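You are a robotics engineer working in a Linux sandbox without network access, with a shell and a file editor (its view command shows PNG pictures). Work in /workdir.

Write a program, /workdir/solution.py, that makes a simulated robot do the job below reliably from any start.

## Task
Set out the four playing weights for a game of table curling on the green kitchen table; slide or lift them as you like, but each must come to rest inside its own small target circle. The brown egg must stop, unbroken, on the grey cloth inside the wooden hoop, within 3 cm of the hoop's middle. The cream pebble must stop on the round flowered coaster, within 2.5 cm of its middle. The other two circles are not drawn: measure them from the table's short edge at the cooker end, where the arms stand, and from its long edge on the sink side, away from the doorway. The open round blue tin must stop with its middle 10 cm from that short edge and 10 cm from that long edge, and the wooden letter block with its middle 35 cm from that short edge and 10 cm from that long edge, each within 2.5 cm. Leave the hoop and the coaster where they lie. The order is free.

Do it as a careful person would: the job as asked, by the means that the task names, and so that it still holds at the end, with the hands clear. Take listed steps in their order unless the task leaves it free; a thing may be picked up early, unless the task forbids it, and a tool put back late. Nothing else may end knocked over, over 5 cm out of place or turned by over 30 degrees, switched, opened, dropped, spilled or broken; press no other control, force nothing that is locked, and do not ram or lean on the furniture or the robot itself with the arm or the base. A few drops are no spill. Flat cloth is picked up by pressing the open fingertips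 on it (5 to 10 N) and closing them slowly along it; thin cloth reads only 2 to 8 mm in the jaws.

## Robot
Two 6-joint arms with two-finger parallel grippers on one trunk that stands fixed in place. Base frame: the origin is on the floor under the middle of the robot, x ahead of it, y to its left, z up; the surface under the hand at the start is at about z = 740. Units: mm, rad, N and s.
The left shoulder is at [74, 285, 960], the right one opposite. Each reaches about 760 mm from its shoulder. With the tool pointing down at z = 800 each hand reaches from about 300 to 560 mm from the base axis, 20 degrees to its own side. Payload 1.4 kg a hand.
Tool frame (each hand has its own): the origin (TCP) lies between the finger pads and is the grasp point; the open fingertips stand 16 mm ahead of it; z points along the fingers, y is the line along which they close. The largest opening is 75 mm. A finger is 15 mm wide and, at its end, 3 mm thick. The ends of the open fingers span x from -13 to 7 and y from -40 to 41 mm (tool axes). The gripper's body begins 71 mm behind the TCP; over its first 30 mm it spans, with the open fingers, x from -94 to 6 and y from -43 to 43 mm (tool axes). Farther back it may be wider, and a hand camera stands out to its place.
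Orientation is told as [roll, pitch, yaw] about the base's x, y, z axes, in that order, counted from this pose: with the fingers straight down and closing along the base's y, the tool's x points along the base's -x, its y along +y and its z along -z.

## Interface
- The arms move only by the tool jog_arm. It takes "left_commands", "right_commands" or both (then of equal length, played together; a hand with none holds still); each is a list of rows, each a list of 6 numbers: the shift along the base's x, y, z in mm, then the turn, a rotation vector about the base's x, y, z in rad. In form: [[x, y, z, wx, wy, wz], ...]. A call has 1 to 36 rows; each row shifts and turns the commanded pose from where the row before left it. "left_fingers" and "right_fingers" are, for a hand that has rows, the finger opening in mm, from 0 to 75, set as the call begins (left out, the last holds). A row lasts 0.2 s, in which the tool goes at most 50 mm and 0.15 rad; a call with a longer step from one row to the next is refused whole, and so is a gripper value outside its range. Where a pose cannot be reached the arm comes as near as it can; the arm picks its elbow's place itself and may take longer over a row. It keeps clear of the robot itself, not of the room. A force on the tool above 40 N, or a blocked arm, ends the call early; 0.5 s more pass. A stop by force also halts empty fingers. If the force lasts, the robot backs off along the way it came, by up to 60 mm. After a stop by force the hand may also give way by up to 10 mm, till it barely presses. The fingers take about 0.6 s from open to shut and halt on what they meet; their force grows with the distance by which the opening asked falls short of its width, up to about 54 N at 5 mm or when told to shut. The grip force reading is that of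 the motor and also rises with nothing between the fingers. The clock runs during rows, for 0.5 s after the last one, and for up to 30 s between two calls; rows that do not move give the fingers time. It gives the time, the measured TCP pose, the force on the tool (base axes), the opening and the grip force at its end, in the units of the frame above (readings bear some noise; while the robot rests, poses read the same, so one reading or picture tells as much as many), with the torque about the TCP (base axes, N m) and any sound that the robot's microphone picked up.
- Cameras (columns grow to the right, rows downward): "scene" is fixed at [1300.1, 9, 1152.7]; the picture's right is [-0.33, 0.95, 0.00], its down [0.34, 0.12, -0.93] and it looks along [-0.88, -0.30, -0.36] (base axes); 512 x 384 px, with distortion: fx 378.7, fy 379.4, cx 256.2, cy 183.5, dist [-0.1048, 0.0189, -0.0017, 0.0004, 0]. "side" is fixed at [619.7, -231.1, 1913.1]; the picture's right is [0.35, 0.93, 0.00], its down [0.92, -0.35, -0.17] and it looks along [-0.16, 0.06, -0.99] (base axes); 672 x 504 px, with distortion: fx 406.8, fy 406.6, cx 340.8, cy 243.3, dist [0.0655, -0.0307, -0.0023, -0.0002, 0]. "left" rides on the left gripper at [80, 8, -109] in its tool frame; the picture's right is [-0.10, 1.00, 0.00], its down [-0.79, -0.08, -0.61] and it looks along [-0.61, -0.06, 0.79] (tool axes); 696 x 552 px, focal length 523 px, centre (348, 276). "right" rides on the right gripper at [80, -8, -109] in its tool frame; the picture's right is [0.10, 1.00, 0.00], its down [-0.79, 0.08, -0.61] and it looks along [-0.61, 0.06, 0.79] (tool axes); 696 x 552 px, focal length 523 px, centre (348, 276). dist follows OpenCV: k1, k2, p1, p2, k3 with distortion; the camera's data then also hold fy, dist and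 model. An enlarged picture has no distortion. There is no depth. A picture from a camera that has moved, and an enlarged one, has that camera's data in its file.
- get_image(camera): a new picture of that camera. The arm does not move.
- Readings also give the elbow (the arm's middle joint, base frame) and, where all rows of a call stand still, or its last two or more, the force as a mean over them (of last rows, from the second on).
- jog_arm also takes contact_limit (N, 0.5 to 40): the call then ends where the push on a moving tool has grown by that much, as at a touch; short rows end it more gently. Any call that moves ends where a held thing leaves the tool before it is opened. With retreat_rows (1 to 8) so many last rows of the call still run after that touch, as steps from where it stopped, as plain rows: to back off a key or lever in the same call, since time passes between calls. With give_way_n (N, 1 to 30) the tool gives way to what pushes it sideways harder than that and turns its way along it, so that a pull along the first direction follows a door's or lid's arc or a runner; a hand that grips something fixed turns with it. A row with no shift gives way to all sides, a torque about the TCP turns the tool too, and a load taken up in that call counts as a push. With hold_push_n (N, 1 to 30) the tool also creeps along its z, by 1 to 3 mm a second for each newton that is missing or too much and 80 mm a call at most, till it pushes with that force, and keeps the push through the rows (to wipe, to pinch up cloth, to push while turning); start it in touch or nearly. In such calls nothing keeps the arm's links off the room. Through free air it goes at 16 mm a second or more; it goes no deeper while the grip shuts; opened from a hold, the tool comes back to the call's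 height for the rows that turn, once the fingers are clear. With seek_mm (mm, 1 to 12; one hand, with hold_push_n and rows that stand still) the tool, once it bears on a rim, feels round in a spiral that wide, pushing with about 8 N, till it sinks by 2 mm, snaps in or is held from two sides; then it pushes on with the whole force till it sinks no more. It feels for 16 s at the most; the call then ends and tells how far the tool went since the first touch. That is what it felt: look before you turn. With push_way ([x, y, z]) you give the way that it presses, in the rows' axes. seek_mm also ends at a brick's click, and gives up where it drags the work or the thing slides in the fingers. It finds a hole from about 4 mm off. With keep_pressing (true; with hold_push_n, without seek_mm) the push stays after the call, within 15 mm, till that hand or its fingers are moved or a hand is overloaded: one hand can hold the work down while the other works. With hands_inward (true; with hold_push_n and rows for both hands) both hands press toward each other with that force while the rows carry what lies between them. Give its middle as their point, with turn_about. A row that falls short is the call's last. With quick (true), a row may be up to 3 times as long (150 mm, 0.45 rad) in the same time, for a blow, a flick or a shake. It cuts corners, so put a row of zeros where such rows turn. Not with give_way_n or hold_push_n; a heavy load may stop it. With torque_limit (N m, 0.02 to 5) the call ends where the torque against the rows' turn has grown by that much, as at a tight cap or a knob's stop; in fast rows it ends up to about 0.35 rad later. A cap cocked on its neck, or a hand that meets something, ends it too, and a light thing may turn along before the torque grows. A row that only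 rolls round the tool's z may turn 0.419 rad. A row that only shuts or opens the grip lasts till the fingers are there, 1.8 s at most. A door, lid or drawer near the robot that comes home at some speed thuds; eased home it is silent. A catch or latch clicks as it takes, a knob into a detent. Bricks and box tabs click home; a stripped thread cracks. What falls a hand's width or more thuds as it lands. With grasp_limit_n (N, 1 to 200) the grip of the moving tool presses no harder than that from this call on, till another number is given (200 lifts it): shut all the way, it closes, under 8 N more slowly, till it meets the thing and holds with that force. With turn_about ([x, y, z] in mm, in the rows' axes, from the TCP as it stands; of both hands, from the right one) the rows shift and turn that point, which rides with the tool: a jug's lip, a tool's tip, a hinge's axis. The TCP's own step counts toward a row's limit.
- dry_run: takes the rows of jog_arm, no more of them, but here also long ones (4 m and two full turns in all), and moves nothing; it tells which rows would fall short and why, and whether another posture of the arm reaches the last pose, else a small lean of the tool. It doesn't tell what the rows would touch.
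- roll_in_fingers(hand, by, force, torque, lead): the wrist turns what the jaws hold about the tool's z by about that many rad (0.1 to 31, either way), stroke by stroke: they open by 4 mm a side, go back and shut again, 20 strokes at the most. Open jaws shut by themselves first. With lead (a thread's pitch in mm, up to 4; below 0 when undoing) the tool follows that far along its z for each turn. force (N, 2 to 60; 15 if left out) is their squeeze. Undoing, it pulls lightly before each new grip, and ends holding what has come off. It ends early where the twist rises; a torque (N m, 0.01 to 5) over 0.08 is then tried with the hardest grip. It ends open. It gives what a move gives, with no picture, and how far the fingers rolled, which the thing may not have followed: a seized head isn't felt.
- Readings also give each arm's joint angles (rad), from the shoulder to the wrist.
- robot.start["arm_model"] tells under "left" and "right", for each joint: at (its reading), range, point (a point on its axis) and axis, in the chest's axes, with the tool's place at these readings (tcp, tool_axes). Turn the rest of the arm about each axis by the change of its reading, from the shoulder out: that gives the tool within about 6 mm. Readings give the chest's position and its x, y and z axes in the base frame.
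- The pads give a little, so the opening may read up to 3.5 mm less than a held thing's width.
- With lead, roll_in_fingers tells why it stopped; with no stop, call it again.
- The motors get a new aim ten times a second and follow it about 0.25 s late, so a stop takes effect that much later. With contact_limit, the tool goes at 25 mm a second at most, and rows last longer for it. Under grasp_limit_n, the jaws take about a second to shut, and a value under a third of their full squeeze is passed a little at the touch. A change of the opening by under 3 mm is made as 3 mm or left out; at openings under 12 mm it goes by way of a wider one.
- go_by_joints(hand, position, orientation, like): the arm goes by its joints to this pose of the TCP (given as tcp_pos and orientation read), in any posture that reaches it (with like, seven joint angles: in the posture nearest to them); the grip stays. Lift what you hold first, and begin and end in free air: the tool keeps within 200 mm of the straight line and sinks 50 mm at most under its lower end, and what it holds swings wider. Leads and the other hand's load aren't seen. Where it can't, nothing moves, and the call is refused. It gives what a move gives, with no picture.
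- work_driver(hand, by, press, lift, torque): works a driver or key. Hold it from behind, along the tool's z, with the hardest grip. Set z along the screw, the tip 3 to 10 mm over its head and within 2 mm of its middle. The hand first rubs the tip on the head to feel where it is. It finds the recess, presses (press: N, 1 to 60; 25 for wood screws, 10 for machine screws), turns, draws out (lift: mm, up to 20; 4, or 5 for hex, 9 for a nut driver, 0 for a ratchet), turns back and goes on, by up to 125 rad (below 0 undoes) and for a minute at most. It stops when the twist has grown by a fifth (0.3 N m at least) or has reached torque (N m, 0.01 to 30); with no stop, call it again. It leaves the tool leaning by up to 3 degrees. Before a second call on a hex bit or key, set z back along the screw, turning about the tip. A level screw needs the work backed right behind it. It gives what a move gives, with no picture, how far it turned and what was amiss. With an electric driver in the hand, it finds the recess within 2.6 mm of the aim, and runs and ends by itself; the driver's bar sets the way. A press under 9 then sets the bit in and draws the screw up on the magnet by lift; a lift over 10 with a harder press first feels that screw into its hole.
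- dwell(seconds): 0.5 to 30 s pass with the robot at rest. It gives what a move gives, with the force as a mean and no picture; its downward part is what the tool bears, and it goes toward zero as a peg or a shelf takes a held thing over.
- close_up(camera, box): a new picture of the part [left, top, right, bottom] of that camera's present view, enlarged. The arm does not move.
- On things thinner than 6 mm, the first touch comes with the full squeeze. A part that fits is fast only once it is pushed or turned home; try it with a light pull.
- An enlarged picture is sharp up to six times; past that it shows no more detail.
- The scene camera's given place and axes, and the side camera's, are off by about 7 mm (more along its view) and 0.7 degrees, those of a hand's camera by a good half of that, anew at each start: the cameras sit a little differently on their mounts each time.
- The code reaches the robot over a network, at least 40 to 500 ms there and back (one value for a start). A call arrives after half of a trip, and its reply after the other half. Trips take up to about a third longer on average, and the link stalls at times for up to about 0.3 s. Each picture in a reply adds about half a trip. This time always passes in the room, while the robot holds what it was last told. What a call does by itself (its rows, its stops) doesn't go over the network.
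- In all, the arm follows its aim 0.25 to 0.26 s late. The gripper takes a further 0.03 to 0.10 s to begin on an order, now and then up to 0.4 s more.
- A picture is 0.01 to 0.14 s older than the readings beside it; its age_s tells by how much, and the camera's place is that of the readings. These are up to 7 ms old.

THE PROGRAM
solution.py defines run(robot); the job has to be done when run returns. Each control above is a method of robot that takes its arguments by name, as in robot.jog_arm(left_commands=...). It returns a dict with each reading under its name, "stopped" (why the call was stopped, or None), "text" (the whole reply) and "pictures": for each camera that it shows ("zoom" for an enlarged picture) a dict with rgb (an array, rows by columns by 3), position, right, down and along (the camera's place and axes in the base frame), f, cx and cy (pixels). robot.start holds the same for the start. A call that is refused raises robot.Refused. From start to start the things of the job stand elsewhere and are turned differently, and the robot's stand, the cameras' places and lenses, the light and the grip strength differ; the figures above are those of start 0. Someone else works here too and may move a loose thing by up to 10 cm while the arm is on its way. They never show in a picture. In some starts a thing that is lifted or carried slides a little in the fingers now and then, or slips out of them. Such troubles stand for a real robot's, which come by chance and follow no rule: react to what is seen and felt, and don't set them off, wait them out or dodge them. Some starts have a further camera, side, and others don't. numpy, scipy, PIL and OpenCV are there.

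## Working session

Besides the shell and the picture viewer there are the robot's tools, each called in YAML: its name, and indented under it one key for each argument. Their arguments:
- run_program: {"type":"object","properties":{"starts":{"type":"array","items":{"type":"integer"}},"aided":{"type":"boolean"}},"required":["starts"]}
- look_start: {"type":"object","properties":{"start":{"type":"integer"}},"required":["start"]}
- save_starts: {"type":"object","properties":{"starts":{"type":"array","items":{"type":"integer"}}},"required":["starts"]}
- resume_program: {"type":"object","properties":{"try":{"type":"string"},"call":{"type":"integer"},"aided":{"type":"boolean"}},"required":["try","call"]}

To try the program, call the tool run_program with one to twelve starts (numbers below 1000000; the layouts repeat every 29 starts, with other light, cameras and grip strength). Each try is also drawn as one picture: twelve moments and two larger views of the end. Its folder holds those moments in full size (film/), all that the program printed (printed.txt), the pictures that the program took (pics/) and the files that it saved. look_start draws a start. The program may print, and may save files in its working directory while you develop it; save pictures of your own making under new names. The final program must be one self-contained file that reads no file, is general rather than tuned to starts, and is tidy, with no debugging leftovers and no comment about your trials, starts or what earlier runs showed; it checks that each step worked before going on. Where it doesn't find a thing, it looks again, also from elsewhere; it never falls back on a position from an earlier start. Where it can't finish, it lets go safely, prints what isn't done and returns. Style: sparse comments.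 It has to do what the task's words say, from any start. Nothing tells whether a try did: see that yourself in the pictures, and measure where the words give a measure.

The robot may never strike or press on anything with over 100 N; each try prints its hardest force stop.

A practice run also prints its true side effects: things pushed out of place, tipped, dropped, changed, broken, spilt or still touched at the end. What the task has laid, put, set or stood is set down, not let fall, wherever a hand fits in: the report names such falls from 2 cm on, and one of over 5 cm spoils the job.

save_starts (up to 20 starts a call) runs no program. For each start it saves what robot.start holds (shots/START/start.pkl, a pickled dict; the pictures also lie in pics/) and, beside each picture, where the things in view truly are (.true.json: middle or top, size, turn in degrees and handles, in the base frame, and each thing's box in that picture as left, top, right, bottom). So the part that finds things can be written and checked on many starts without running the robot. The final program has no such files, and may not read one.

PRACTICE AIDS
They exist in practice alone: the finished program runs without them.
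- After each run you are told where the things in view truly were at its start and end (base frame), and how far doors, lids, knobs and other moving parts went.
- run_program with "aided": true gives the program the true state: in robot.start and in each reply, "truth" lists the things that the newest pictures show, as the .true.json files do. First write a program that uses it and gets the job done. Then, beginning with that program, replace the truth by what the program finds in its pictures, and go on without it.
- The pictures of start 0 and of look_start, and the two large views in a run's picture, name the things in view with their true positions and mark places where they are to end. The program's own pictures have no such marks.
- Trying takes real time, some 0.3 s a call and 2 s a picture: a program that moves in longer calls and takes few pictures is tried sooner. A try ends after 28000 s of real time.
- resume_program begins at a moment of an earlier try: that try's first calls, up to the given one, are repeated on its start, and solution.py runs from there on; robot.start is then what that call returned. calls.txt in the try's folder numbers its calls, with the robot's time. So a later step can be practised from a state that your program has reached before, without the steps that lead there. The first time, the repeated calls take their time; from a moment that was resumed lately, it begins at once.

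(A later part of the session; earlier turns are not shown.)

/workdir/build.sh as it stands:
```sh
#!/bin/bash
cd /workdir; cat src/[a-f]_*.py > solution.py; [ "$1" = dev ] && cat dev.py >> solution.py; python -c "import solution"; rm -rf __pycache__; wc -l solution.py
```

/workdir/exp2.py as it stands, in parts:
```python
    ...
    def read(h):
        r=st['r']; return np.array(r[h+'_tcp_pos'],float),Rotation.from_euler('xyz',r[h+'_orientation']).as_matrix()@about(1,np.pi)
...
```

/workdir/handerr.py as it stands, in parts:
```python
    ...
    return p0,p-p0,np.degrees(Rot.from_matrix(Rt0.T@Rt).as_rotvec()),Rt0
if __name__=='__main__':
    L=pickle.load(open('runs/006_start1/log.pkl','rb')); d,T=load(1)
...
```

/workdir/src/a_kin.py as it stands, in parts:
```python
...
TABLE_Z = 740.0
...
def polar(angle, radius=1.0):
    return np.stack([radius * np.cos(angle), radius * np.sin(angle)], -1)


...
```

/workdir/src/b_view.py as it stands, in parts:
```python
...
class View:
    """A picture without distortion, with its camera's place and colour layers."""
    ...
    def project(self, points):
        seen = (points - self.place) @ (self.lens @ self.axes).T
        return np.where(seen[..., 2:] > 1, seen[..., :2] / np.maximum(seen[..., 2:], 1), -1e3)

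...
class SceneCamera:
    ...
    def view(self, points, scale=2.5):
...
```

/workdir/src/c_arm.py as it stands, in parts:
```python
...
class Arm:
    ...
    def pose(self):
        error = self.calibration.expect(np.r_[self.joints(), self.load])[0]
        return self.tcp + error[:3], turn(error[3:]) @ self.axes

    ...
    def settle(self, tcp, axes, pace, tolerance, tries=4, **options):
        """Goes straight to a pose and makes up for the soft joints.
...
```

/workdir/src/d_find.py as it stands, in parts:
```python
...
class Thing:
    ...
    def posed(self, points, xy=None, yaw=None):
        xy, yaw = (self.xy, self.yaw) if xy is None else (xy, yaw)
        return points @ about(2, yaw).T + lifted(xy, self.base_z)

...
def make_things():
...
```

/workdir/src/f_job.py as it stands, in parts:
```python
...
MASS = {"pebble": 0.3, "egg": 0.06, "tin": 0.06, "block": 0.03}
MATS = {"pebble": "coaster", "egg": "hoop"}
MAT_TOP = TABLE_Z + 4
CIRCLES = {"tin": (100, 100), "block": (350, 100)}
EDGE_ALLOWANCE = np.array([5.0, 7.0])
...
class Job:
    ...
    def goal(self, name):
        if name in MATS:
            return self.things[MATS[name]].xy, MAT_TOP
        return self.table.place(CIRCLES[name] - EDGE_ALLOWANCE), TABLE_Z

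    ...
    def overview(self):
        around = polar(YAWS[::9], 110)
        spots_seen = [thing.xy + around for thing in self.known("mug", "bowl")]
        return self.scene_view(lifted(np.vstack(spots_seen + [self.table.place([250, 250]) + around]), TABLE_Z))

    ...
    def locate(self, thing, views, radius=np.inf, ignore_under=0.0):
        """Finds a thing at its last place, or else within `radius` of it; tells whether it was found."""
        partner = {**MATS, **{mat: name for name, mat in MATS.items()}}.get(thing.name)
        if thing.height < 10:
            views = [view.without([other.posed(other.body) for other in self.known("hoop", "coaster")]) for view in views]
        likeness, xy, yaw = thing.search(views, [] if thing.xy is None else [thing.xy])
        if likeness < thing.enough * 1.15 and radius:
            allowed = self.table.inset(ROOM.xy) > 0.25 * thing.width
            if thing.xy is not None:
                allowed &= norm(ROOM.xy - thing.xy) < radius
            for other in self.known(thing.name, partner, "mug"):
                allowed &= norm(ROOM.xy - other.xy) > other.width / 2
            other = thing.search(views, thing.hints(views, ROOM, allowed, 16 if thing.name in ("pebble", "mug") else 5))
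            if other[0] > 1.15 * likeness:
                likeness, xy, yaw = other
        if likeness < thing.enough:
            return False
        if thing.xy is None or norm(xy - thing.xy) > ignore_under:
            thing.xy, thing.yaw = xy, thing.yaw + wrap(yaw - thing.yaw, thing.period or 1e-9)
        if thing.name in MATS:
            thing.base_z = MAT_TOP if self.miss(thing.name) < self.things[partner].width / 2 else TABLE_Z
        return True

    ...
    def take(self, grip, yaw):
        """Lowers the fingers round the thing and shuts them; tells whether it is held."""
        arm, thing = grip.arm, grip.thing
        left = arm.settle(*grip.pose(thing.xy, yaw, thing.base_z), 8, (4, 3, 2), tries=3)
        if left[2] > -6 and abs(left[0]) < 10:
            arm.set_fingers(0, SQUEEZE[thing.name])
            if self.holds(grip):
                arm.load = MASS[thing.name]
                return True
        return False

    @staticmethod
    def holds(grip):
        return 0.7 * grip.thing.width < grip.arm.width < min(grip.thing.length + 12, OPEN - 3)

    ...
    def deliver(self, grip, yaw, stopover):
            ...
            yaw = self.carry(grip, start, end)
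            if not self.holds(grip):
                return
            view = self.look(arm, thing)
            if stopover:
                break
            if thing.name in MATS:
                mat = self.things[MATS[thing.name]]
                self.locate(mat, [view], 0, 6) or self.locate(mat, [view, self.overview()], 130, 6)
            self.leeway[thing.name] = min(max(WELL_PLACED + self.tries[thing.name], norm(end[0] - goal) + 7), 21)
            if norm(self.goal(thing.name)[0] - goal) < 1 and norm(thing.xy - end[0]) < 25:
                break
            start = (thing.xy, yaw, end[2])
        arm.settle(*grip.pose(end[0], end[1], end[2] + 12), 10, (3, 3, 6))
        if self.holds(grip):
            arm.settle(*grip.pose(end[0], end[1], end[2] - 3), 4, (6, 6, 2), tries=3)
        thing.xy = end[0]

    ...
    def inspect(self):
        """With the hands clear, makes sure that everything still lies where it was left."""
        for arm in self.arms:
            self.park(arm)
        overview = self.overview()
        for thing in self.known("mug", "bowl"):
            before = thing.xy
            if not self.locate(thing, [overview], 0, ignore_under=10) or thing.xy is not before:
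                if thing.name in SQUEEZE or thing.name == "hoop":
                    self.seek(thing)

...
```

```bash
cd /workdir && awk '/SHIFT pebble/,/SHIFT tin/' runs/010_start0/trace.txt | cut -c1-190; ls runs/010_start0; cat runs/010_start0/printed.txt
```

```text
  57.7 SHIFT pebble right lean 28 short 0 yaw -47 [ 570.3 -182.5] -> [ 653.4 -346.1]
  91.0       jog r 11 [ 87.8 335.3 -91.7] went [ 90.  334.3 -91.6] F [-4.7, -2.8, -0.6] w 75.0 0.0 75.0
  91.0    fit True [(102, 125, 1.7), (214, 216, 1.6)] [ 2.2  0.4 -1.5] [-0.6  0.1 -0. ]
  91.0    locate pebble OK [0.47] views [15] moved [-1.1  0.6] err [ 3.1 -1.8] yaw -48 0.1s
  93.7       jog r 4 [  3.9 -10.4 -35.3] went [  6.1  -5.1 -30.6] F [0.2, 0.6, 1.3] w 75.0 0.1 
  94.6       jog r 1 [-2.5 -4.8 -4.7] went [-2.4 -5.9 -6.6] F [-3.9, -1.6, 1.6] w 75.0 0.1 
  94.6    fit True [(83, 101, 1.4), (155, 169, 1.8)] [-0.3  2.9  0. ] [-0.1 -0.   0.2]
  94.6    locate pebble OK [0.47] views [16] moved [ 1.5 -2.3] err [ 5.8 -1.2] yaw -48 0.1s
  98.0       jog r 8 [ 13.  -15.3 -41.1] went [  9.5 -17.6 -42.8] F [-5.9, -1.9, 1.3] w 75.0 0.0 
  98.9       jog r 1 [3.2 2.1 1.6] went [2.8 1.5 0.8] F [-11.7, -3.2, 0.5] w 75.0 0.0 
 100.4       jog r 2 [0. 0. 0.] went [2.3 0.6 1.1] F [3.2, 1.6, 2.1] w 58.9 40.9 0
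 100.4   TAKE True width 58.9 left [-1.6  0.4 -0.5]
 100.4    locate mug OK [0.39] views [17] moved [0. 0.] err [-12.3   1.7] yaw 0 0.1s
 100.4    locate hoop FAIL [0.02, 0.08] views [17] moved [0. 0.] err [6.1 2.8] yaw 0 0.3s
 100.4    locate coaster OK [0.51] views [17] moved [0. 0.] err [ 4.8 -0.4] yaw 0 0.0s
 100.4    locate tin OK [0.34] views [17] moved [0. 0.] err [ 3.4 -0.2] yaw 0 0.0s
 100.4    locate egg OK [0.48, 0.48] views [17] moved [0. 0.] err [ 1.9 -2.4] yaw 38 0.3s
 100.4    locate block OK [0.4] views [17] moved [0. 0.] err [ 4.9 -0.8] yaw 12 0.2s
 100.4   ROUTE cost 4.9 height 20 length 183
 100.4    TRUTH pebble [ 570. -184.  762.] -> [ 565. -185.  762.] tilt 1
 104.1       jog r 3 [-1.6  0.6 19.5] went [-5.2 -0.7  1.2] F [2.0, 0.0, -3.4] w 58.9 41.6 
 104.1    TRUTH pebble [ 565. -185.  762.] -> [ 562. -185.  774.] tilt 2
 105.5       jog r 3 [ 3.6  1.3 18.3] went [-2.5 -0.3 12.8] F [11.8, 4.7, -5.0] w 58.9 41.0 
 105.5    TRUTH pebble [ 562. -185.  774.] -> [ 566. -184.  777.] tilt 1
 106.6       jog r 2 [6.1 1.6 5.5] went [4.  2.7 2.6] F [3.1, 0.9, -3.4] w 58.9 41.3 
 106.6    TRUTH pebble [ 566. -184.  777.] -> [ 609. -262.  786.] tilt 1
 108.5       jog r 6 [ 41.9 -82.8   2.9] went [ 41.7 -80.3   9.1] F [-8.1, -0.1, -2.7] w 58.9 41.3 
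 108.5    TRUTH pebble [ 609. -262.  786.] -> [ 654. -346.  787.] tilt 1
 110.5       jog r 6 [ 40.  -84.3  -6.6] went [ 43.2 -84.6   0.6] F [-14.9, 2.0, -2.5] w 58.9 41.8 
 110.5    fit True [(25, 28, 1.1), (46, 49, 1.0)] [ 0.1  1.2 -3.2] [0.2 0.1 0.2]
 110.5    locate coaster OK [0.54] views [18] moved [0. 0.] err [ 4.8 -0.4] yaw 0 0.0s
 110.5    TRUTH pebble [ 654. -346.  787.] -> [ 646. -346.  766.] tilt 1
 112.3       jog r 2 [-3.5 -0.3 -8.3] went [ -6.9   0.5 -20.1] F [11.5, -1.5, -2.2] w 58.9 41.4 
 112.3    TRUTH pebble [ 646. -346.  766.] -> [ 646. -350.  768.] tilt 0
 113.5       jog r 2 [ 3.7 -1.2 11.9] went [-0.2 -1.7  1.9] F [-8.4, 0.3, -4.3] w 58.9 41.0 
 113.5    TRUTH pebble [ 646. -350.  768.] -> [ 652. -351.  780.] tilt 1
 114.7       jog r 2 [ 3.9  0.5 10. ] went [ 5.4 -1.  12.8] F [-7.5, 0.3, -3.8] w 58.9 40.2 
 114.7    TRUTH pebble [ 652. -351.  780.] -> [ 651. -351.  771.] tilt 2
 116.6       jog r 6 [ -1.4   1.5 -17.8] went [-0.2 -0.1 -9.4] F [-0.2, -1.0, -3.3] w 58.9 41.4 
 118.1       jog r 3 [-1.2  1.6 -8.4] went [ 0.4  2.  -1.8] F [-16.2, 1.6, -2.7] w 58.9 41.5 
 119.4       jog r 3 [-1.6 -0.4 -6.6] went [ 0.3  0.1 -2.9] F [-7.9, 0.2, -1.5] w 58.9 41.1 
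 120.7       jog r 2 [0. 0. 0.] went [ 2.2 -0.5  0.9] F [-3.7, 0.2, -2.0] w 74.9 0.1 75.0
 122.7       jog r 6 [-27.8   0.2  73. ] went [-19.6   0.8  72.2] F [4.4, -1.8, -1.2] w 74.9 0.2 
 122.7    fit True [(18, 29, 1.3), (51, 57, 1.4)] [ 0.6 -1.1 -2.6] [-0.1  0.1 -0.2]
 122.7    locate pebble OK [0.41, 0.41] views [19] moved [ 2.5 -0.8] err [ 5.  -2.4] yaw -4 0.5s
 122.7    locate coaster OK [0.42] views [19] moved [0. 0.] err [ 4.8 -0.4] yaw 0 0.0s
 122.7 DONE pebble miss 2.6
 122.7 SHIFT egg right lean 0 short 0 yaw 38 [316.8  81.3] -> [ 242.  -167.3]
 128.5       jog r 17 [-320.3  430.7    1.3] went [-319.2  433.2   11. ] F [1.9, 2.3, 1.4] w 74.9 0.0 75.0
 128.5    fit True [(9, 11, 0.7), (21, 26, 1.0)] [ 2.1 -1.1 -0.4] [-0.1 -0.1  0.2]
 128.5    locate egg OK [0.61] views [20] moved [-0.6  0.7] err [ 1.  -2.4] yaw 40 0.0s
 130.9       jog r 5 [ -3.3  -0.6 -48.5] went [ -4.6  -0.8 -42.9] F [0.2, -1.4, 2.0] w 74.9 0.2 
 131.9       jog r 1 [ 0.9  0.1 -5.8] went [-0.1 -1.7 -9. ] F [-4.3, -5.7, 1.0] w 74.9 0.0 
 131.9    fit True [(7, 9, 0.2), (21, 21, 0.4)] [ 0.2 -0.2 -0.6] [-0.   0.   0.1]
 131.9    locate egg OK [0.61] views [21] moved [0.5 0.1] err [ 1.3 -2.9] yaw 41 0.1s
 134.7       jog r 7 [  1.5   2.2 -42.3] went [  3.    4.1 -40. ] F [-1.1, -1.8, 1.5] w 74.9 0.0 
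 135.7       jog r 1 [-1.5 -2.2 -2.3] went [-0.9 -3.1 -5.3] F [2.6, 4.4, 1.1] w 74.9 0.0 
 136.7       jog r 1 [-0.6  0.9  3. ] went [-1.3  0.8  0.6] F [1.8, 0.9, -0.1] w 74.9 0.0 
 140.0       jog r 2 [0. 0. 0.] went [ 0.2 -0.4  1.8] F [-2.9, -3.6, 0.2] w 42.0 4.6 0
 140.0   TAKE True width 42.0 left [0.5 0.5 0.7]
 140.0    locate mug OK [0.47] views [22] moved [0. 0.] err [-12.3   1.7] yaw 0 0.1s
 140.0    locate hoop OK [0.57] views [22] moved [0. 0.] err [6.1 2.8] yaw 0 0.0s
 140.0    locate coaster OK [0.55] views [22] moved [0. 0.] err [ 4.8 -0.4] yaw 0 0.0s
 140.0    locate tin OK [0.28] views [22] moved [0. 0.] err [ 3.4 -0.2] yaw 0 0.0s
 140.0    locate block OK [0.39] views [22] moved [0. 0.] err [ 4.9 -0.8] yaw 12 0.2s
 140.0    locate pebble OK [0.41, 0.42] views [22] moved [0. 0.] err [ 5.  -2.4] yaw -4 0.5s
 140.0   ROUTE cost 5.3 height 20 length 260
 140.0    TRUTH egg [318.  77. 761.] -> [315.  74. 769.] tilt 1
 143.6       jog r 3 [ 0.5  0.6 20.7] went [-1.9 -2.4  9. ] F [5.8, 6.9, -3.2] w 42.0 5.2 
 143.6    TRUTH egg [315.  74. 769.] -> [317.  76. 779.] tilt 0
 144.8       jog r 2 [ 2.4  3.  11.7] went [1.2 0.9 9.3] F [-0.2, 0.5, -2.3] w 42.0 5.1 
 144.8    TRUTH egg [317.  76. 779.] -> [292.  -1. 788.] tilt 1
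 146.8       jog r 6 [-22.9 -81.8   1.7] went [-22.7 -78.2   7.5] F [3.6, 5.3, -2.1] w 42.0 5.7 
 146.8    TRUTH egg [292.  -1. 788.] -> [268. -88. 784.] tilt 1
 148.7       jog r 6 [-24.8 -87.3  -5.9] went [-24.1 -87.5  -4.3] F [4.0, 5.0, -3.3] w 42.0 5.4 
 148.7    TRUTH egg [268. -88. 784.] -> [ 241. -169.  785.] tilt 0
 150.7       jog r 6 [-25.4 -83.6  -1.6] went [-26.1 -82.2  -0.2] F [2.3, 2.6, -2.6] w 42.0 5.5 
 150.7    fit True [(26, 31, 0.8), (64, 66, 1.1)] [ 0.9  0.2 -0.9] [-0.2 -0.4  0.2]
 150.7    locate hoop OK [0.5] views [23] moved [0. 0.] err [6.1 2.8] yaw 0 0.0s
 150.7    TRUTH egg [ 241. -169.  785.] -> [ 245. -168.  770.] tilt 1
 153.4       jog r 7 [  0.1  -0.9 -19.5] went [  3.    1.1 -14.7] F [-0.3, 0.4, 1.9] w 42.0 5.4 
 153.4    TRUTH egg [ 245. -168.  770.] -> [ 242. -171.  766.] tilt 1
 154.9       jog r 3 [-3.2 -2.6 -4.9] went [-3.6 -2.7 -5. ] F [-1.6, -1.3, 1.9] w 42.0 5.1 
 154.9    TRUTH egg [ 242. -171.  766.] -> [ 239. -180.  760.] tilt 24
 156.2       jog r 2 [0. 0. 0.] went [-0.3 -0.7 -0.7] F [-0.7, -0.1, 1.1] w 74.9 0.1 75.0
 158.1       jog r 6 [ 0.2  0.1 87.7] went [-2.6 -3.6 83.3] F [-0.6, 1.2, -2.2] w 74.9 0.0 
 158.1    fit True [(34, 53, 0.6), (84, 88, 0.8)] [ 0.3  0.9 -0. ] [-0.  -0.3  0.1]
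 158.1    locate egg OK [0.64] views [24] moved [ -4.2 -11.9] err [3.  1.5] yaw 37 0.1s
 158.1    locate hoop OK [0.53] views [24] moved [0. 0.] err [6.1 2.8] yaw 0 0.0s
 158.1 DONE egg miss 12.6
 158.1 SHIFT tin right lean 0 short 0 yaw 40 [370.3 -81.3] -> [321.  -15.6]
calls.txt
film
film.png
pics
printed.txt
solution.py
trace.txt
views.pkl
tries [1, 1, 1, 1] seeks 1 fails 1 odd 0 miss [3.0, 10.0, 7.0, 1.0] cpu 72
```

```bash
cd /workdir && awk '/SHIFT tin/,/SHIFT block/' runs/010_start0/trace.txt | grep -v "locate \(mug\|hoop\|coaster\|egg\|pebble\|block\)" | cut -c1-150; python - <<'E'
import re
s=open('src/f_job.py').read()
s=s.replace('''MAT_TOP = TABLE_Z + 4
''','''MAT_TOP = {"pebble": TABLE_Z + 4, "egg": TABLE_Z}
''')
s=s.replace("return self.things[MATS[name]].xy, MAT_TOP\n","return self.things[MATS[name]].xy, MAT_TOP[name]\n")
s=s.replace("thing.base_z = MAT_TOP if","thing.base_z = MAT_TOP[thing.name] if")
s=s.replace('''            if self.holds(grip):
                arm.load = MASS[thing.name]
''','''            if self.holds(grip):
                tcp, axes = arm.pose()
                pad = tcp + axes @ grip.pad
                grip.level, grip.short = pad[2] - thing.base_z, (thing.xy - pad[:2]) @ polar(yaw)
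                arm.load = MASS[thing.name]
''')
s=s.replace('''                self.locate(mat, [view], 0, 6) or self.locate(mat, [view, self.overview()], 130, 6)
''','''                if not self.locate(mat, [view], 0, 6):
                    self.locate(mat, [view, self.overview()], 130, 6)
''')
s=s.replace('''        arm.settle(*grip.pose(end[0], end[1], end[2] + 12), 10, (3, 3, 6))
        if self.holds(grip):
            arm.settle(*grip.pose(end[0], end[1], end[2] - 3), 4, (6, 6, 2), tries=3)
''','''        arm.settle(*grip.pose(end[0], end[1], end[2] + 13), 6, (4, 4, 12), tries=2)
        if self.holds(grip):
            arm.settle(*grip.pose(end[0], end[1], end[2] - 5), 4, (8, 8, 2), tries=3)
''')
s=s.replace("ignore_under=10)","ignore_under=16)")
open('src/f_job.py','w').write(s)
E
./build.sh dev
```

```text
 158.1 SHIFT tin right lean 0 short 0 yaw 40 [370.3 -81.3] -> [321.  -15.6]
 161.2       jog r 5 [132.2  91.3  -1.6] went [133.4  95.8   3.3] F [-7.8, -5.2, 0.4] w 74.9 0.1 75.0
 161.2    fit True [(53, 57, 1.2), (100, 103, 1.1)] [ 0.3  1.6 -0.9] [-0.1 -0.2  0.2]
 161.2    locate tin OK [0.69] views [25] moved [0.5 1.2] err [ 2.9 -1.4] yaw 0 0.0s
 163.8       jog r 6 [ -1.8  -5.3 -66.8] went [  0.5  -2.8 -62.9] F [-1.1, 0.7, 1.4] w 74.9 0.1 
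 163.8    fit True [(31, 31, 0.3), (58, 58, 0.4)] [ 0.2 -0.  -0.4] [-0.1 -0.   0.1]
 163.8    locate tin OK [0.65] views [26] moved [0.5 0.9] err [ 2.7 -2.4] yaw 0 0.0s
 166.2       jog r 5 [ -1.2  -1.3 -25.6] went [ -1.4  -2.5 -26.4] F [-2.5, -1.8, 2.8] w 74.9 0.0 
 166.2    TRUTH tin of silver polish [371. -83. 748.] -> [375. -80. 748.] tilt 0
 168.2       jog r 2 [0. 0. 0.] went [ 0.5  0.3 -0.9] F [0.8, 2.0, 0.9] w 65.7 15.5 0
 168.2   TAKE True width 65.7 left [-0.2  0.6  1.7]
 168.2   ROUTE cost 4.4 height 16 length 81
 168.2    TRUTH tin of silver polish [375. -80. 748.] -> [371. -84. 752.] tilt 1
 172.2       jog r 3 [-0.2  0.6 17.7] went [-4.8 -3.5  4.9] F [1.4, 1.2, -3.8] w 65.7 15.6 
 172.2    TRUTH tin of silver polish [371. -84. 752.] -> [374. -82. 764.] tilt 0
 173.5       jog r 2 [ 4.6  4.1 12.8] went [ 3.2  2.7 11.9] F [1.0, 1.0, -4.5] w 65.7 14.6 
 173.5    TRUTH tin of silver polish [374. -82. 764.] -> [330. -19. 769.] tilt 1
 175.3       jog r 5 [-49.4  65.4   1. ] went [-46.1  64.1   6. ] F [-0.6, -1.5, -2.2] w 65.7 15.8 
 175.3    fit True [(12, 17, 1.7), (27, 33, 1.7)] [ 2.3 -1.5 -1.5] [ 0. -0. -0.]
 175.3    TRUTH tin of silver polish [330. -19. 769.] -> [326. -14. 767.] tilt 1
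 177.1       jog r 2 [-4.7  2.7 -7.9] went [-3.8  5.2 -2.4] F [-2.6, -4.1, 0.8] w 65.7 15.6 
 177.1    TRUTH tin of silver polish [326. -14. 767.] -> [326. -14. 748.] tilt 1
 179.3       jog r 7 [ -0.9  -2.9 -20.7] went [  0.7  -0.4 -18.6] F [0.2, 1.0, 1.1] w 65.7 15.4 
 180.4       jog r 2 [-1.6 -2.5 -2.1] went [ 0.1 -0.5 -0.2] F [1.3, 0.3, 1.8] w 65.7 15.4 
 181.7       jog r 2 [0. 0. 0.] went [-0.2 -0.2 -0.1] F [0.0, 1.3, 1.6] w 74.9 0.1 75.0
 183.7       jog r 6 [ 0.5 -0.2 90.6] went [-4.7 -6.9 79.1] F [-1.6, -0.5, -2.3] w 74.9 0.1 
 183.7    fit True [(29, 35, 0.6), (63, 66, 0.7)] [ 0.5  0.4 -0.8] [-0.1 -0.  -0.1]
 183.7    locate tin OK [0.68] views [28] moved [4.4 5.5] err [ 1.9 -1.9] yaw 9 0.0s
 183.7 DONE tin miss 7.0
 183.7 SHIFT block right lean 0 short 0 yaw 12 [ 470.8 -277. ] -> [ 497.8 -192.3]
1403 solution.py
```

run_program:
  starts: [5,13,2,18,8,21]
  aided: true

```text
start 5: the program ran to its end; ended at 291 s after 199 calls; force stops 0; side effects: none; picture: runs/011_start5/film.png
truly, at the start (base frame, mm): egg middle [343.0, 26.0, 761.0], turned 27.0 degrees; darning hoop middle [315.0, -155.0, 744.0], turned -85.0 degrees; pebble middle [737.0, 68.0, 761.0], turned 0.0 degrees; cork coaster middle [675.0, -141.0, 742.0], turned 26.0 degrees; tin of silver polish middle [444.0, 61.0, 748.0], turned -81.0 degrees; kitchen table top [625.0, -200.0, 740.0], turned 0.0 degrees; alphabet block middle [564.0, -54.0, 758.0], turned 36.0 degrees
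truly, at the end (base frame, mm): egg middle [326.0, -149.0, 760.0], turned 30.0 degrees; darning hoop middle [319.0, -162.0, 744.0], turned -84.0 degrees; pebble middle [737.0, 68.0, 761.0], turned 0.0 degrees; cork coaster middle [675.0, -141.0, 742.0], turned 26.0 degrees; tin of silver polish middle [452.0, 52.0, 748.0], turned -79.0 degrees; kitchen table top [625.0, -200.0, 740.0], turned 0.0 degrees; alphabet block middle [540.0, 15.0, 758.0], turned 30.0 degrees
Not done: the pebble is 219 mm off its mark.
Not done: the tin is 165 mm off its mark.
tries [0, 1, 9, 1] seeks 0 fails 1 odd 0 miss [219.0, 12.0, 165.0, 1.0] cpu 108

start 13: the program ran to its end; ended at 320 s after 203 calls; force stops 0; side effects: none; picture: runs/011_start13/film.png
truly, at the start (base frame, mm): egg middle [351.0, 108.0, 761.0], turned -46.0 degrees; darning hoop middle [321.0, -143.0, 744.0], turned 4.0 degrees; pebble middle [610.0, 13.0, 761.0], turned 0.0 degrees; cork coaster middle [726.0, -43.0, 742.0], turned -166.0 degrees; tin of silver polish middle [463.0, 139.0, 748.0], turned -92.0 degrees; kitchen table top [625.0, -150.0, 740.0], turned 0.0 degrees; alphabet block middle [387.0, 26.0, 758.0], turned 70.0 degrees
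truly, at the end (base frame, mm): egg middle [325.0, -145.0, 760.0], turned -60.0 degrees; darning hoop middle [320.0, -142.0, 744.0], turned 4.0 degrees; pebble middle [719.0, -48.0, 765.0], turned 26.0 degrees; cork coaster middle [727.0, -43.0, 742.0], turned -166.0 degrees; tin of silver polish middle [295.0, 64.0, 748.0], turned -139.0 degrees; kitchen table top [625.0, -150.0, 740.0], turned 0.0 degrees; alphabet block middle [538.0, 65.0, 758.0], turned 60.0 degrees
tries [4, 2, 2, 1] seeks 0 fails 8 odd 0 miss [10.0, 6.0, 5.0, 1.0] cpu 92

start 2: the program ran to its end; ended at 357 s after 255 calls; force stops 0; side effects: none; picture: runs/011_start2/film.png
truly, at the start (base frame, mm): egg middle [252.0, -15.0, 761.0], turned 172.0 degrees; darning hoop middle [302.0, -147.0, 744.0], turned -128.0 degrees; pebble middle [634.0, 128.0, 761.0], turned 0.0 degrees; cork coaster middle [674.0, -154.0, 742.0], turned 77.0 degrees; tin of silver polish middle [420.0, -2.0, 748.0], turned -81.0 degrees; kitchen table top [625.0, -150.0, 740.0], turned 0.0 degrees; alphabet block middle [542.0, -214.0, 758.0], turned 113.0 degrees
truly, at the end (base frame, mm): egg middle [307.0, -168.0, 760.0], turned -162.0 degrees; darning hoop middle [308.0, -158.0, 744.0], turned -128.0 degrees; pebble middle [675.0, -153.0, 765.0], turned 14.0 degrees; cork coaster middle [674.0, -154.0, 742.0], turned 77.0 degrees; tin of silver polish middle [420.0, -3.0, 748.0], turned -80.0 degrees; kitchen table top [625.0, -150.0, 740.0], turned 0.0 degrees; alphabet block middle [539.0, 61.0, 758.0], turned 131.0 degrees
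Not done: the tin is 145 mm off its mark.
tries [3, 1, 9, 1] seeks 0 fails 6 odd 0 miss [1.0, 7.0, 145.0, 4.0] cpu 95

start 18: the program ran to its end; ended at 350 s after 176 calls; force stops 0; side effects: none; picture: runs/011_start18/film.png
truly, at the start (base frame, mm): egg middle [315.0, 18.0, 761.0], turned -59.0 degrees; darning hoop middle [274.0, -325.0, 744.0], turned 31.0 degrees; pebble middle [597.0, -102.0, 761.0], turned 0.0 degrees; cork coaster middle [718.0, -202.0, 742.0], turned 92.0 degrees; tin of silver polish middle [581.0, 61.0, 748.0], turned -89.0 degrees; kitchen table top [625.0, -150.0, 740.0], turned 0.0 degrees; alphabet block middle [501.0, -198.0, 758.0], turned 45.0 degrees
truly, at the end (base frame, mm): egg middle [266.0, -332.0, 760.0], turned 174.0 degrees; darning hoop middle [273.0, -327.0, 744.0], turned 31.0 degrees; pebble middle [717.0, -202.0, 765.0], turned 20.0 degrees; cork coaster middle [721.0, -203.0, 742.0], turned 92.0 degrees; tin of silver polish middle [293.0, 64.0, 748.0], turned -138.0 degrees; kitchen table top [625.0, -150.0, 740.0], turned 0.0 degrees; alphabet block middle [542.0, 68.0, 758.0], turned 39.0 degrees
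tries [1, 1, 1, 1] seeks 6 fails 32 odd 1 miss [3.0, 10.0, 3.0, 4.0] cpu 81

start 8: the program ran to its end; ended at 303 s after 219 calls; force stops 0; side effects: none; picture: runs/011_start8/film.png
truly, at the start (base frame, mm): egg middle [238.0, 214.0, 761.0], turned -150.0 degrees; darning hoop middle [299.0, -137.0, 744.0], turned -77.0 degrees; pebble middle [533.0, 224.0, 761.0], turned 0.0 degrees; cork coaster middle [711.0, 113.0, 742.0], turned -155.0 degrees; tin of silver polish middle [339.0, 70.0, 748.0], turned -85.0 degrees; kitchen table top [625.0, -50.0, 740.0], turned 0.0 degrees; alphabet block middle [418.0, -39.0, 758.0], turned -117.0 degrees
truly, at the end (base frame, mm): egg middle [312.0, -131.0, 760.0], turned 22.0 degrees; darning hoop middle [299.0, -137.0, 744.0], turned -77.0 degrees; pebble middle [725.0, 110.0, 765.0], turned 0.0 degrees; cork coaster middle [707.0, 113.0, 742.0], turned -155.0 degrees; tin of silver polish middle [348.0, -4.0, 748.0], turned -86.0 degrees; kitchen table top [625.0, -50.0, 740.0], turned 0.0 degrees; alphabet block middle [542.0, 164.0, 758.0], turned -100.0 degrees
Not done: the tin is 180 mm off its mark.
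tries [1, 1, 9, 1] seeks 0 fails 3 odd 0 miss [8.0, 8.0, 180.0, 2.0] cpu 85

start 21: the program ran to its end; ended at 360 s after 325 calls; force stops 0; side effects: none; picture: runs/011_start21/film.png
truly, at the start (base frame, mm): egg middle [407.0, -253.0, 761.0], turned -19.0 degrees; darning hoop middle [727.0, -189.0, 744.0], turned 139.0 degrees; pebble middle [543.0, 27.0, 761.0], turned 90.0 degrees; cork coaster middle [587.0, 319.0, 742.0], turned -30.0 degrees; tin of silver polish middle [399.0, -100.0, 748.0], turned 133.0 degrees; kitchen table top [550.0, 125.0, 740.0], turned 90.0 degrees; alphabet block middle [586.0, -105.0, 758.0], turned -46.0 degrees; apple middle [430.0, 410.0, 781.0], turned 90.0 degrees; cereal bowl middle [430.0, 410.0, 774.0], turned 90.0 degrees
truly, at the end (base frame, mm): egg middle [736.0, -187.0, 760.0], turned -12.0 degrees; darning hoop middle [727.0, -189.0, 744.0], turned 139.0 degrees; pebble middle [543.0, 27.0, 761.0], turned 90.0 degrees; cork coaster middle [587.0, 319.0, 742.0], turned -30.0 degrees; tin of silver polish middle [336.0, -207.0, 748.0], turned 109.0 degrees; kitchen table top [550.0, 125.0, 740.0], turned 90.0 degrees; alphabet block middle [336.0, 43.0, 758.0], turned -40.0 degrees; apple middle [430.0, 410.0, 781.0], turned 90.0 degrees; cereal bowl middle [430.0, 410.0, 774.0], turned 90.0 degrees
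Not done: the pebble is 299 mm off its mark.
tries [9, 3, 2, 1] seeks 9 fails 19 odd 1 miss [299.0, 10.0, 3.0, 4.0] cpu 123
```

```bash
cd /workdir && cat > tr.sh <<'E'
#!/bin/bash
# tr.sh run pattern-from nth lines
awk -v p="$2" -v n="${3:-1}" '$0~p{c++} c>=n' runs/$1/trace.txt | head -${4:-40} | sed -e 's/  */ /g' -e 's/ of silver polish//' -e 's/views //' -e 's/ [0-9.]*s$//' | cut -c1-150
E
chmod +x tr.sh; for r in 011_start5 011_start2 011_start8; do echo == $r; ./tr.sh $r "SHIFT tin" 1 22; done
```

```text
== 011_start5
 104.4 SHIFT tin left lean 10 short 0 yaw -30 [445.6 61.2] -> [292.2 16.9]
 110.1 jog r 12 [ -64.8 -326.9 141.5] went [ -60.1 -324.9 143.1] F [-0.3, 0.4, -1.8] w 74.7 0.1 
 113.8 jog l 15 [ 189.7 -394.3 -131.9] went [ 187.3 -390.9 -128.4] F [-1.9, 1.2, -0.1] w 74.7 0.1 75.0
 113.8 fit True [(119, 128, 0.9), (251, 251, 0.8)] [-0. 1.1 -1.1] [0. 0. 0.]
 113.8 locate tin OK [0.61] [20] moved [ 0.4 -1.7] err [1.9 1.3] yaw 0
 116.1 jog l 6 [ 9.8 -9.9 -65.1] went [ 12.4 -12.1 -62.4] F [-5.2, 3.3, 2.0] w 74.7 0.1 
 116.1 fit True [(45, 50, 0.7), (107, 108, 0.8)] [0.9 0.8 0.2] [-0.1 -0. 0. ]
 116.1 locate tin OK [0.56] [21] moved [-0.1 0.3] err [1.7 1. ] yaw 0
 117.9 jog l 4 [ -0.7 0.6 -24.3] went [ -0.2 -1.1 -14.5] F [-0.2, 0.4, 5.6] w 74.7 0.1 
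 118.8 jog l 2 [ -0.6 1.7 -10.1] went [ 0.5 0.8 -0.2] F [-2.1, 0.6, 9.0] w 74.7 0.1 
 119.8 jog l 2 [-1.1 0.9 -9.9] went [-0.4 -0.4 -0.4] F [0.2, -0.4, 12.9] w 74.7 0.0 
 119.8 TAKE False width 74.7 left [-0.6 1.4 -9.6]
 120.8 jog l 2 [0. 0. 0.] went [0. 0. 0.1] F [-0.4, -0.9, 13.7] w 74.7 0.1 75.0
 122.6 jog l 6 [-8.6 5.5 80. ] went [-15.1 10.7 38.3] F [2.4, -1.9, -1.7] w 74.7 0.0 
 123.8 jog l 3 [ 6.5 -5.2 41.7] went [ 7.3 -5.7 40.9] F [0.7, 0.5, -1.7] w 74.7 0.0 
 123.8 fit True [(122, 127, 0.4), (244, 244, 0.4)] [-0.1 0.2 -0.3] [ 0.1 0.1 -0. ]
 123.8 locate tin OK [0.63] [22] moved [-2. -0.5] err [1.7 1.5] yaw 0
 123.8 DONE tin miss 157.5
 123.8 SHIFT tin left lean 10 short 0 yaw -30 [443.9 59.4] -> [292.2 16.9]
 127.1 jog l 1 [-3.9 1.4 -4.4] went [-0.9 0.4 0.1] F [6.2, -3.3, 0.6] w 74.7 0.0 75.0
 127.1 fit True [(125, 128, 0.1), (247, 248, 0.2)] [0.2 0. 0. ] [0. 0. 0.]
 127.1 locate tin OK [0.61] [23] moved [-0.5 0.2] err [1.3 1.2] yaw 0
== 011_start2
 192.7 SHIFT tin right lean 0 short 0 yaw 70 [427.1 -2.3] -> [298.4 66.4]
 195.9 jog r 7 [124.1 148.4 8. ] went [128.5 148.3 16.1] F [-9.7, -8.9, -0.6] w 74.7 0.0 75.0
 195.9 fit True [(82, 93, 1.4), (166, 168, 1.5)] [ 2. -0.4 -1.1] [-0.1 -0.4 -0.2]
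 195.9 locate tin OK [0.68] [33] moved [-0.6 1.4] err [ 1. -0.9] yaw 0
 198.4 jog r 7 [ -5.6 1.7 -69.8] went [ -3.2 2.6 -65.7] F [-1.5, -2.0, 1.5] w 74.7 0.1 
 199.2 jog r 1 [-2.6 -0.4 -4.1] went [-3.3 -3. -6.7] F [-8.8, -6.9, 0.8] w 74.7 0.1 
 199.2 fit True [(29, 35, 1.4), (74, 76, 1.3)] [ 1.1 -1.8 -0.6] [ 0.1 -0.1 -0.1]
 199.2 locate tin OK [0.56] [34] moved [-0.1 0.8] err [ 0.9 -1.7] yaw 0
 201.1 jog r 4 [ 0.4 3.9 -18.9] went [-0.9 2.1 -5.2] F [-5.1, -5.8, 5.9] w 74.5 0.0 
 202.3 jog r 3 [ 0.9 2.6 -13.9] went [ 0.2 0.3 -0.7] F [2.5, 0.4, 10.8] w 74.5 0.0 
 203.7 jog r 3 [ 0.7 2.3 -13.2] went [-0.2 0.3 -0.9] F [-5.6, -7.6, 14.9] w 74.5 0.0 
 203.7 TAKE False width 74.5 left [ 0.7 1.8 -12.3]
 204.7 jog r 2 [0. 0. 0.] went [0. 0. 0.] F [-5.5, -6.1, 14.7] w 74.5 0.1 75.0
 206.6 jog r 6 [ 0.1 -0.8 77.4] went [-0.3 2.5 22.4] F [2.6, 1.5, -0.9] w 74.7 0.1 
 208.0 jog r 4 [ 0.4 -3.3 55. ] went [ 0.4 -1.5 57.6] F [-3.6, -2.7, -2.5] w 74.7 0.1 
 208.0 fit True [(73, 83, 0.4), (145, 146, 0.7)] [-0. 0.5 -0.9] [-0.1 -0. 0.1]
 208.0 locate tin OK [0.69] [35] moved [ 0.9 -1.1] err [ 1.8 -0.5] yaw 0
 208.0 DONE tin miss 145.6
 208.0 SHIFT tin right lean 0 short 0 yaw 70 [427.3 -1.2] -> [298.4 66.4]
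 209.9 jog r 1 [ 1.8 -1.8 -6.8] went [ 2.3 0.6 -0.3] F [-0.2, 0.3, 0.3] w 74.7 0.1 75.0
 209.9 fit True [(76, 85, 0.6), (146, 149, 0.7)] [-0.8 0.3 -0.4] [-0.1 0. 0.1]
 209.9 locate tin OK [0.69] [36] moved [0.4 0.2] err [ 2.1 -0.7] yaw 0
== 011_start8
 149.1 SHIFT tin left lean 0 short 0 yaw -40 [346.4 70.5] -> [298.7 166.4]
 154.2 jog l 18 [ 28.1 206.4 -7.8] went [ 27.8 204.1 -2.5] F [4.7, -4.2, -1.4] w 74.9 0.0 75.0
 154.2 fit True [(66, 73, 1.6), (142, 142, 1.3)] [-0.6 -1.5 -0.6] [ 0.1 -0.3 -0.3]
 154.2 locate tin OK [0.69] [27] moved [1.1 0.2] err [1.5 0.5] yaw 0
 154.2 TRUTH tin [339. 70. 748.] -> [348. -4. 748.] tilt 0
 156.5 jog l 6 [ 1.5 2.5 -67.7] went [ 5. 0.4 -59.1] F [-3.6, 2.5, 1.5] w 74.9 0.0 
 157.3 jog l 1 [-3.2 2.4 -8.9] went [ -5. 3. -11.3] F [-3.1, 1.5, 0.6] w 74.9 0.0 
 157.3 fit True [(15, 17, 0.8), (42, 44, 0.6)] [0.8 0.3 0.8] [-0. -0.1 0. ]
 157.3 locate tin OK [0.04, 0.49] [28] moved [ 9.5 -76.4] err [1.4 3. ] yaw 0
 158.8 jog l 2 [0. 0. 0.] went [-0.1 0. 0.1] F [-2.4, 1.1, 0.8] w 74.9 0.1 75.0
 160.4 jog l 5 [ 0.4 0.1 69.9] went [-3.6 4.1 59.8] F [-0.6, -0.9, -2.8] w 74.9 0.1 
 160.4 DONE tin miss 181.6
 160.4 SHIFT tin left lean 0 short 0 yaw -40 [357. -5.7] -> [298.7 166.4]
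 162.6 jog l 3 [ 14.2 -81.3 5.7] went [ 18.5 -83.3 15.7] F [-7.5, 7.4, -1.0] w 74.9 0.0 75.0
 162.6 fit True [(94, 97, 1.2), (196, 198, 1.1)] [ 1.5 0.4 -0.5] [ 0. -0.3 -0. ]
 162.6 locate tin OK [0.65] [29] moved [-0.3 1.9] err [1.1 1.1] yaw 0
 165.1 jog l 7 [ -6. 3.8 -72.7] went [ -2.4 1.4 -69.6] F [1.3, 0.1, 1.8] w 74.9 0.1 
 165.1 fit True [(15, 19, 1.0), (36, 40, 0.8)] [ 1.1 0.3 -0.3] [0.1 0.1 0.1]
 165.1 locate tin OK [0.62] [30] moved [ 1. -1.] err [2.1 2.1] yaw 0
 167.0 jog l 5 [ -3.4 1.3 -24.8] went [ -2.8 0.7 -15.7] F [0.1, 1.8, 6.3] w 74.9 0.1 
 168.0 jog l 2 [-0.1 0.5 -9.2] went [-0.1 -0.1 -0.4] F [-3.2, 5.0, 8.4] w 74.9 0.1 
 169.0 jog l 2 [ 0. 0.6 -8.8] went [ 0. 0.4 -0.2] F [-4.3, 4.3, 12.6] w 74.9 0.1 
```

```bash
cd /workdir && cat > sv.py <<'E'
"""sv.py out.png run:view[:thing] ...  montage of logged views with the fitted outline"""
import sys,pickle,numpy as np,cv2,glob
src=''.join(open(f).read() for f in sorted(glob.glob('/workdir/src/[a-f]_*.py'))); exec(src)
def load(run): return pickle.load(open(f'/workdir/runs/{run}/views.pkl','rb'))
def mk(v):
    rgb=cv2.imdecode(v['rgb'],1); free=np.unpackbits(v['free'])[:rgb.shape[0]*rgb.shape[1]].reshape(rgb.shape[:2])
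    return View(rgb,v['lens'],v['place'],v['axes'],free)
if __name__=='__main__':
    tiles=[];C={}
    for a in sys.argv[2:]:
        run,i=a.split(':')[:2]; i=int(i); d=C.setdefault(run,None) or load(run); C[run]=d; v=mk(d['views'][i]); im=v.rgb.copy(); T=make_things()
        for name,ids,b,xy,yaw,bz,r,tr in d['locs']:
            if i in ids and xy is not None:
                th=T[name]; th.xy,th.yaw,th.base_z=xy,yaw,bz
                p=v.project(th.posed(th.body))
                if (p!=-1e3).all(): cv2.polylines(im,[(cv2.convexHull(p.astype(np.float32))*8).clip(-1e5,1e5).astype(np.int32)],True,(255,0,255) if r else (255,0,0),1,cv2.LINE_AA,3)
        im=cv2.resize(im,(696,552),interpolation=cv2.INTER_AREA); cv2.putText(im,a,(5,20),0,0.7,(0,0,255),2); tiles.append(im)
    n=2 if len(tiles) in(2,4) else 3 if len(tiles)>1 else 1
    while len(tiles)%n: tiles.append(0*tiles[0])
    m=np.vstack([np.hstack(tiles[k:k+n]) for k in range(0,len(tiles),n)])
    if m.shape[1]>1500: m=cv2.resize(m,None,fx=1500/m.shape[1],fy=1500/m.shape[1],interpolation=cv2.INTER_AREA)
    cv2.imwrite(sys.argv[1],m[...,::-1])
E
python sv.py /tmp/a.png 011_start5:21 011_start2:34 011_start8:30 010_start0:26; grep -h SURVEY runs/011_start{5,2,8}/trace.txt runs/010_start0/trace.txt | cut -c1-330; python -c "
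import json;print([t for t in json.load(open('shots/5/pics/000_side.true.json' if __import__('os').path.exists('shots/5/pics/000_side.true.json') else 'shots/5/pics/000_scene.true.json')) if 'tin' in t['name']])"
```

```text
  48.3 SURVEY True [(2273, 4516, 7.5), (8285, 9655, 8.4), (12556, 13134, 8.5)] (array([856., 616.]), 38) [(7, array([  82.9,    3.7, -112.6]), array([-0.4, -0.1, -0. , -3.3, -0.1,  0.4])), (7, array([  81.1,  -10.1, -104.6]), array([-1.3,  0.1,  0.4,  2.9, -2.8,  0.1]))] cpu 62
  50.6 SURVEY True [(2073, 4085, 6.3), (6546, 8239, 6.7), (10520, 11255, 6.6)] (array([858., 618.]), 39) [(7, array([  80.2,    5.2, -110.3]), array([-0.3, -0.1, -0. , -3. , -0.4,  2.4])), (7, array([  77. ,   -3.7, -101.6]), array([ 0.3, -0.4, -0.1,  0.3,  2.6,  0.1]))] cpu 58
  49.5 SURVEY True [(2132, 4553, 6.2), (7602, 9021, 6.2), (11730, 12357, 6.0)] (array([858., 616.]), 28) [(7, array([  76.7,    2.5, -110.1]), array([-0.1, -0.1, -0.1, -0.6, -2.3,  0.6])), (7, array([  81.8,   -7.4, -111.5]), array([ 0.9, -0.4, -0.4, -3.3,  1.4, -2.3]))] cpu 60
  57.7 SURVEY True [(1902, 3571, 6.6), (4595, 6044, 6.2), (7331, 8064, 5.7)] (array([860., 616.]), 10) [(7, array([  74.5,    5.8, -107.7]), array([-0.2,  0.4,  0.3, -0.2, -1.5, -3.2])), (7, array([  84.8,   -4.5, -116. ]), array([ 0.1, -0.2,  0.1,  0.9, -0.9, -3.9]))] cpu 55Traceback (most recent call last):
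  File "<string>", line 2, in <module>
    import json;print([t for t in json.load(open('shots/5/pics/000_side.true.json' if __import__('os').path.exists('shots/5/pics/000_side.true.json') else 'shots/5/pics/000_scene.true.json')) if 'tin' in t['name']])
                                                                                                                                                                                                            ~^^^^^^^^
TypeError: string indices must be integers, not 'str'
```

View /tmp/a.png

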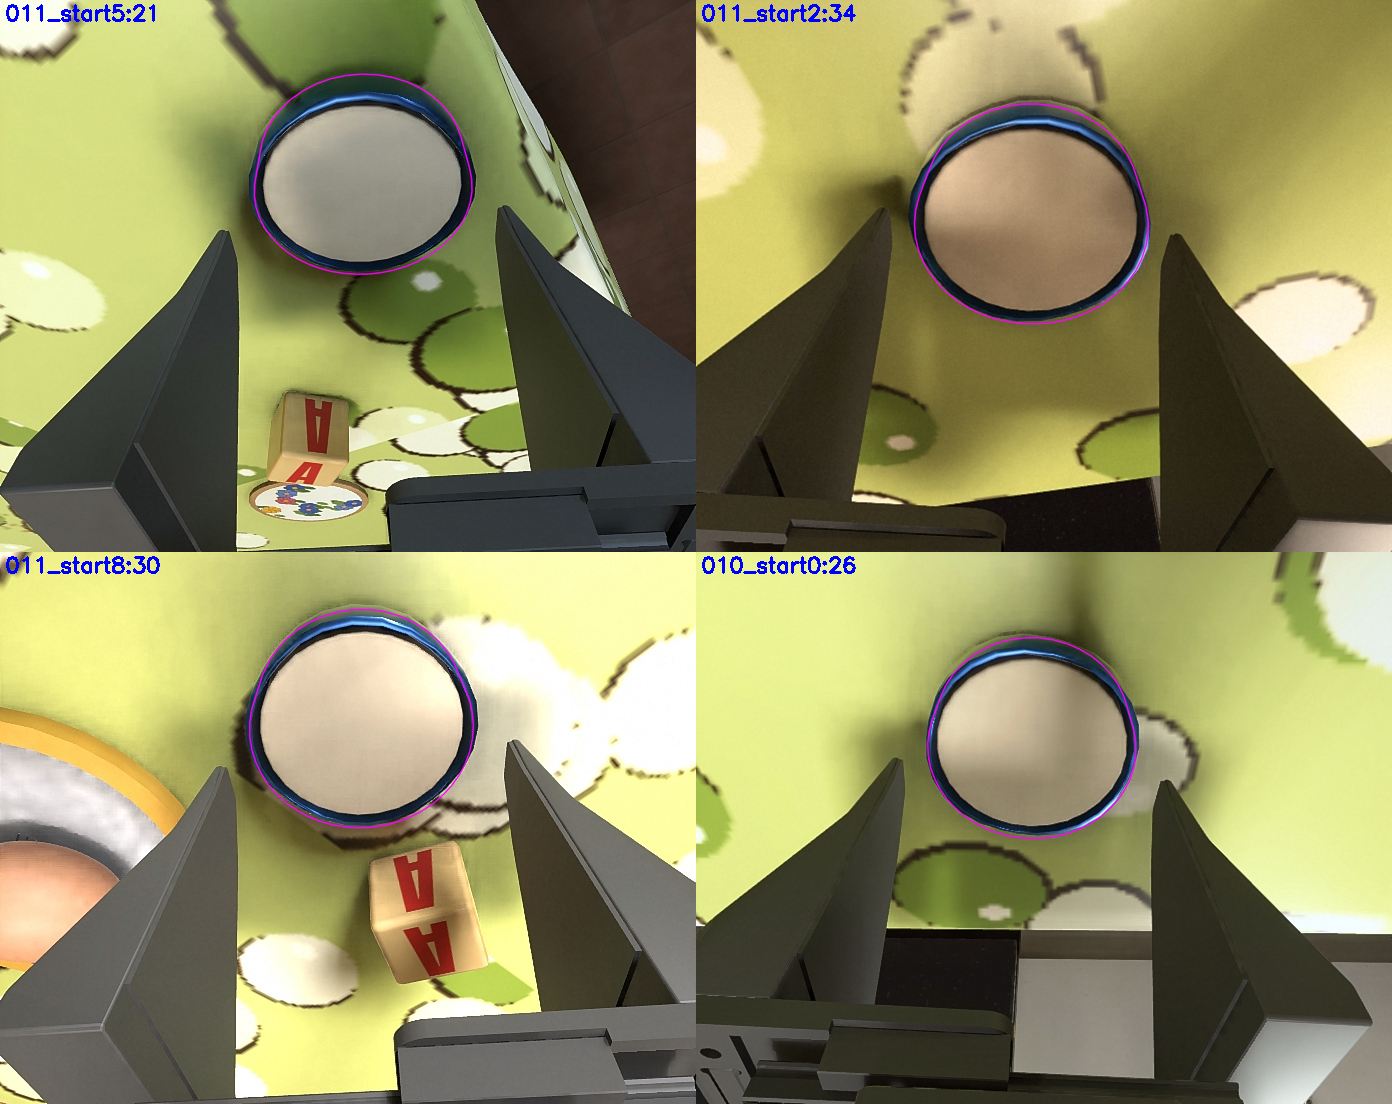

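```bash
cd /workdir && python -c "
import json;d=json.load(open('shots/5/pics/000_scene.true.json'));print(type(d), list(d)[:5]);print([t for t in (d['things'] if 'things' in d else d.values()) if 'tin' in str(t)][:1])"; grep -n -E "^ *[0-9]+" runs/011_start2/calls.txt | awk '{print}' | sed -n '1,3p' | cut -c1-150; grep -E "20[0-4]\.[0-9]" runs/011_start2/calls.txt | cut -c1-100;  grep -E " 11[6-9]\.[0-9]" runs/011_start5/calls.txt | cut -c1-100
```

```text
<class 'dict'> ['time_s', 'things']
[{'name': 'tin of silver polish', 'centre': [444.0, 61.0, 748.0], 'size': [66.0, 66.0, 16.0], 'yaw': -81.0, 'tilt': 0, 'foot_top_z': [740.0, 756.0], 'box': [314, 181, 342, 198]}]
1:1 2.8 s jog_arm
2:2 5.7 s jog_arm
3:3 5.8 s get_image
122 201.1 s jog_arm
123 202.3 s jog_arm
124 203.7 s jog_arm
125 204.7 s jog_arm
61 116.1 s jog_arm
62 116.2 s get_image
63 117.9 s jog_arm
64 118.8 s jog_arm
65 119.8 s jog_arm
```

```bash
cd /workdir && cat > solution.py <<'E'
import numpy as np, cv2
def run(robot):
    s=robot.start
    side='left' if s['left_tcp_pos'][2]<s['right_tcp_pos'][2] else 'right'
    a=robot.get_image(camera=side)['pictures'][side]['rgb']
    r=robot.get_image(camera='scene'); b=[t for t in r['truth'] if 'tin' in t['name']][0]['box']
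    cx,cy=(b[0]+b[2])//2,(b[1]+b[3])//2
    z=robot.close_up(camera='scene',box=[cx-40,cy-35,cx+40,cy+25])['pictures']['zoom']['rgb']
    cv2.imwrite('dbg.png',np.hstack([a,cv2.resize(z,(736,552))])[...,::-1])
    print(side,s[side+'_tcp_pos'],s[side+'_orientation'])
E
```

```text
(no output)
```

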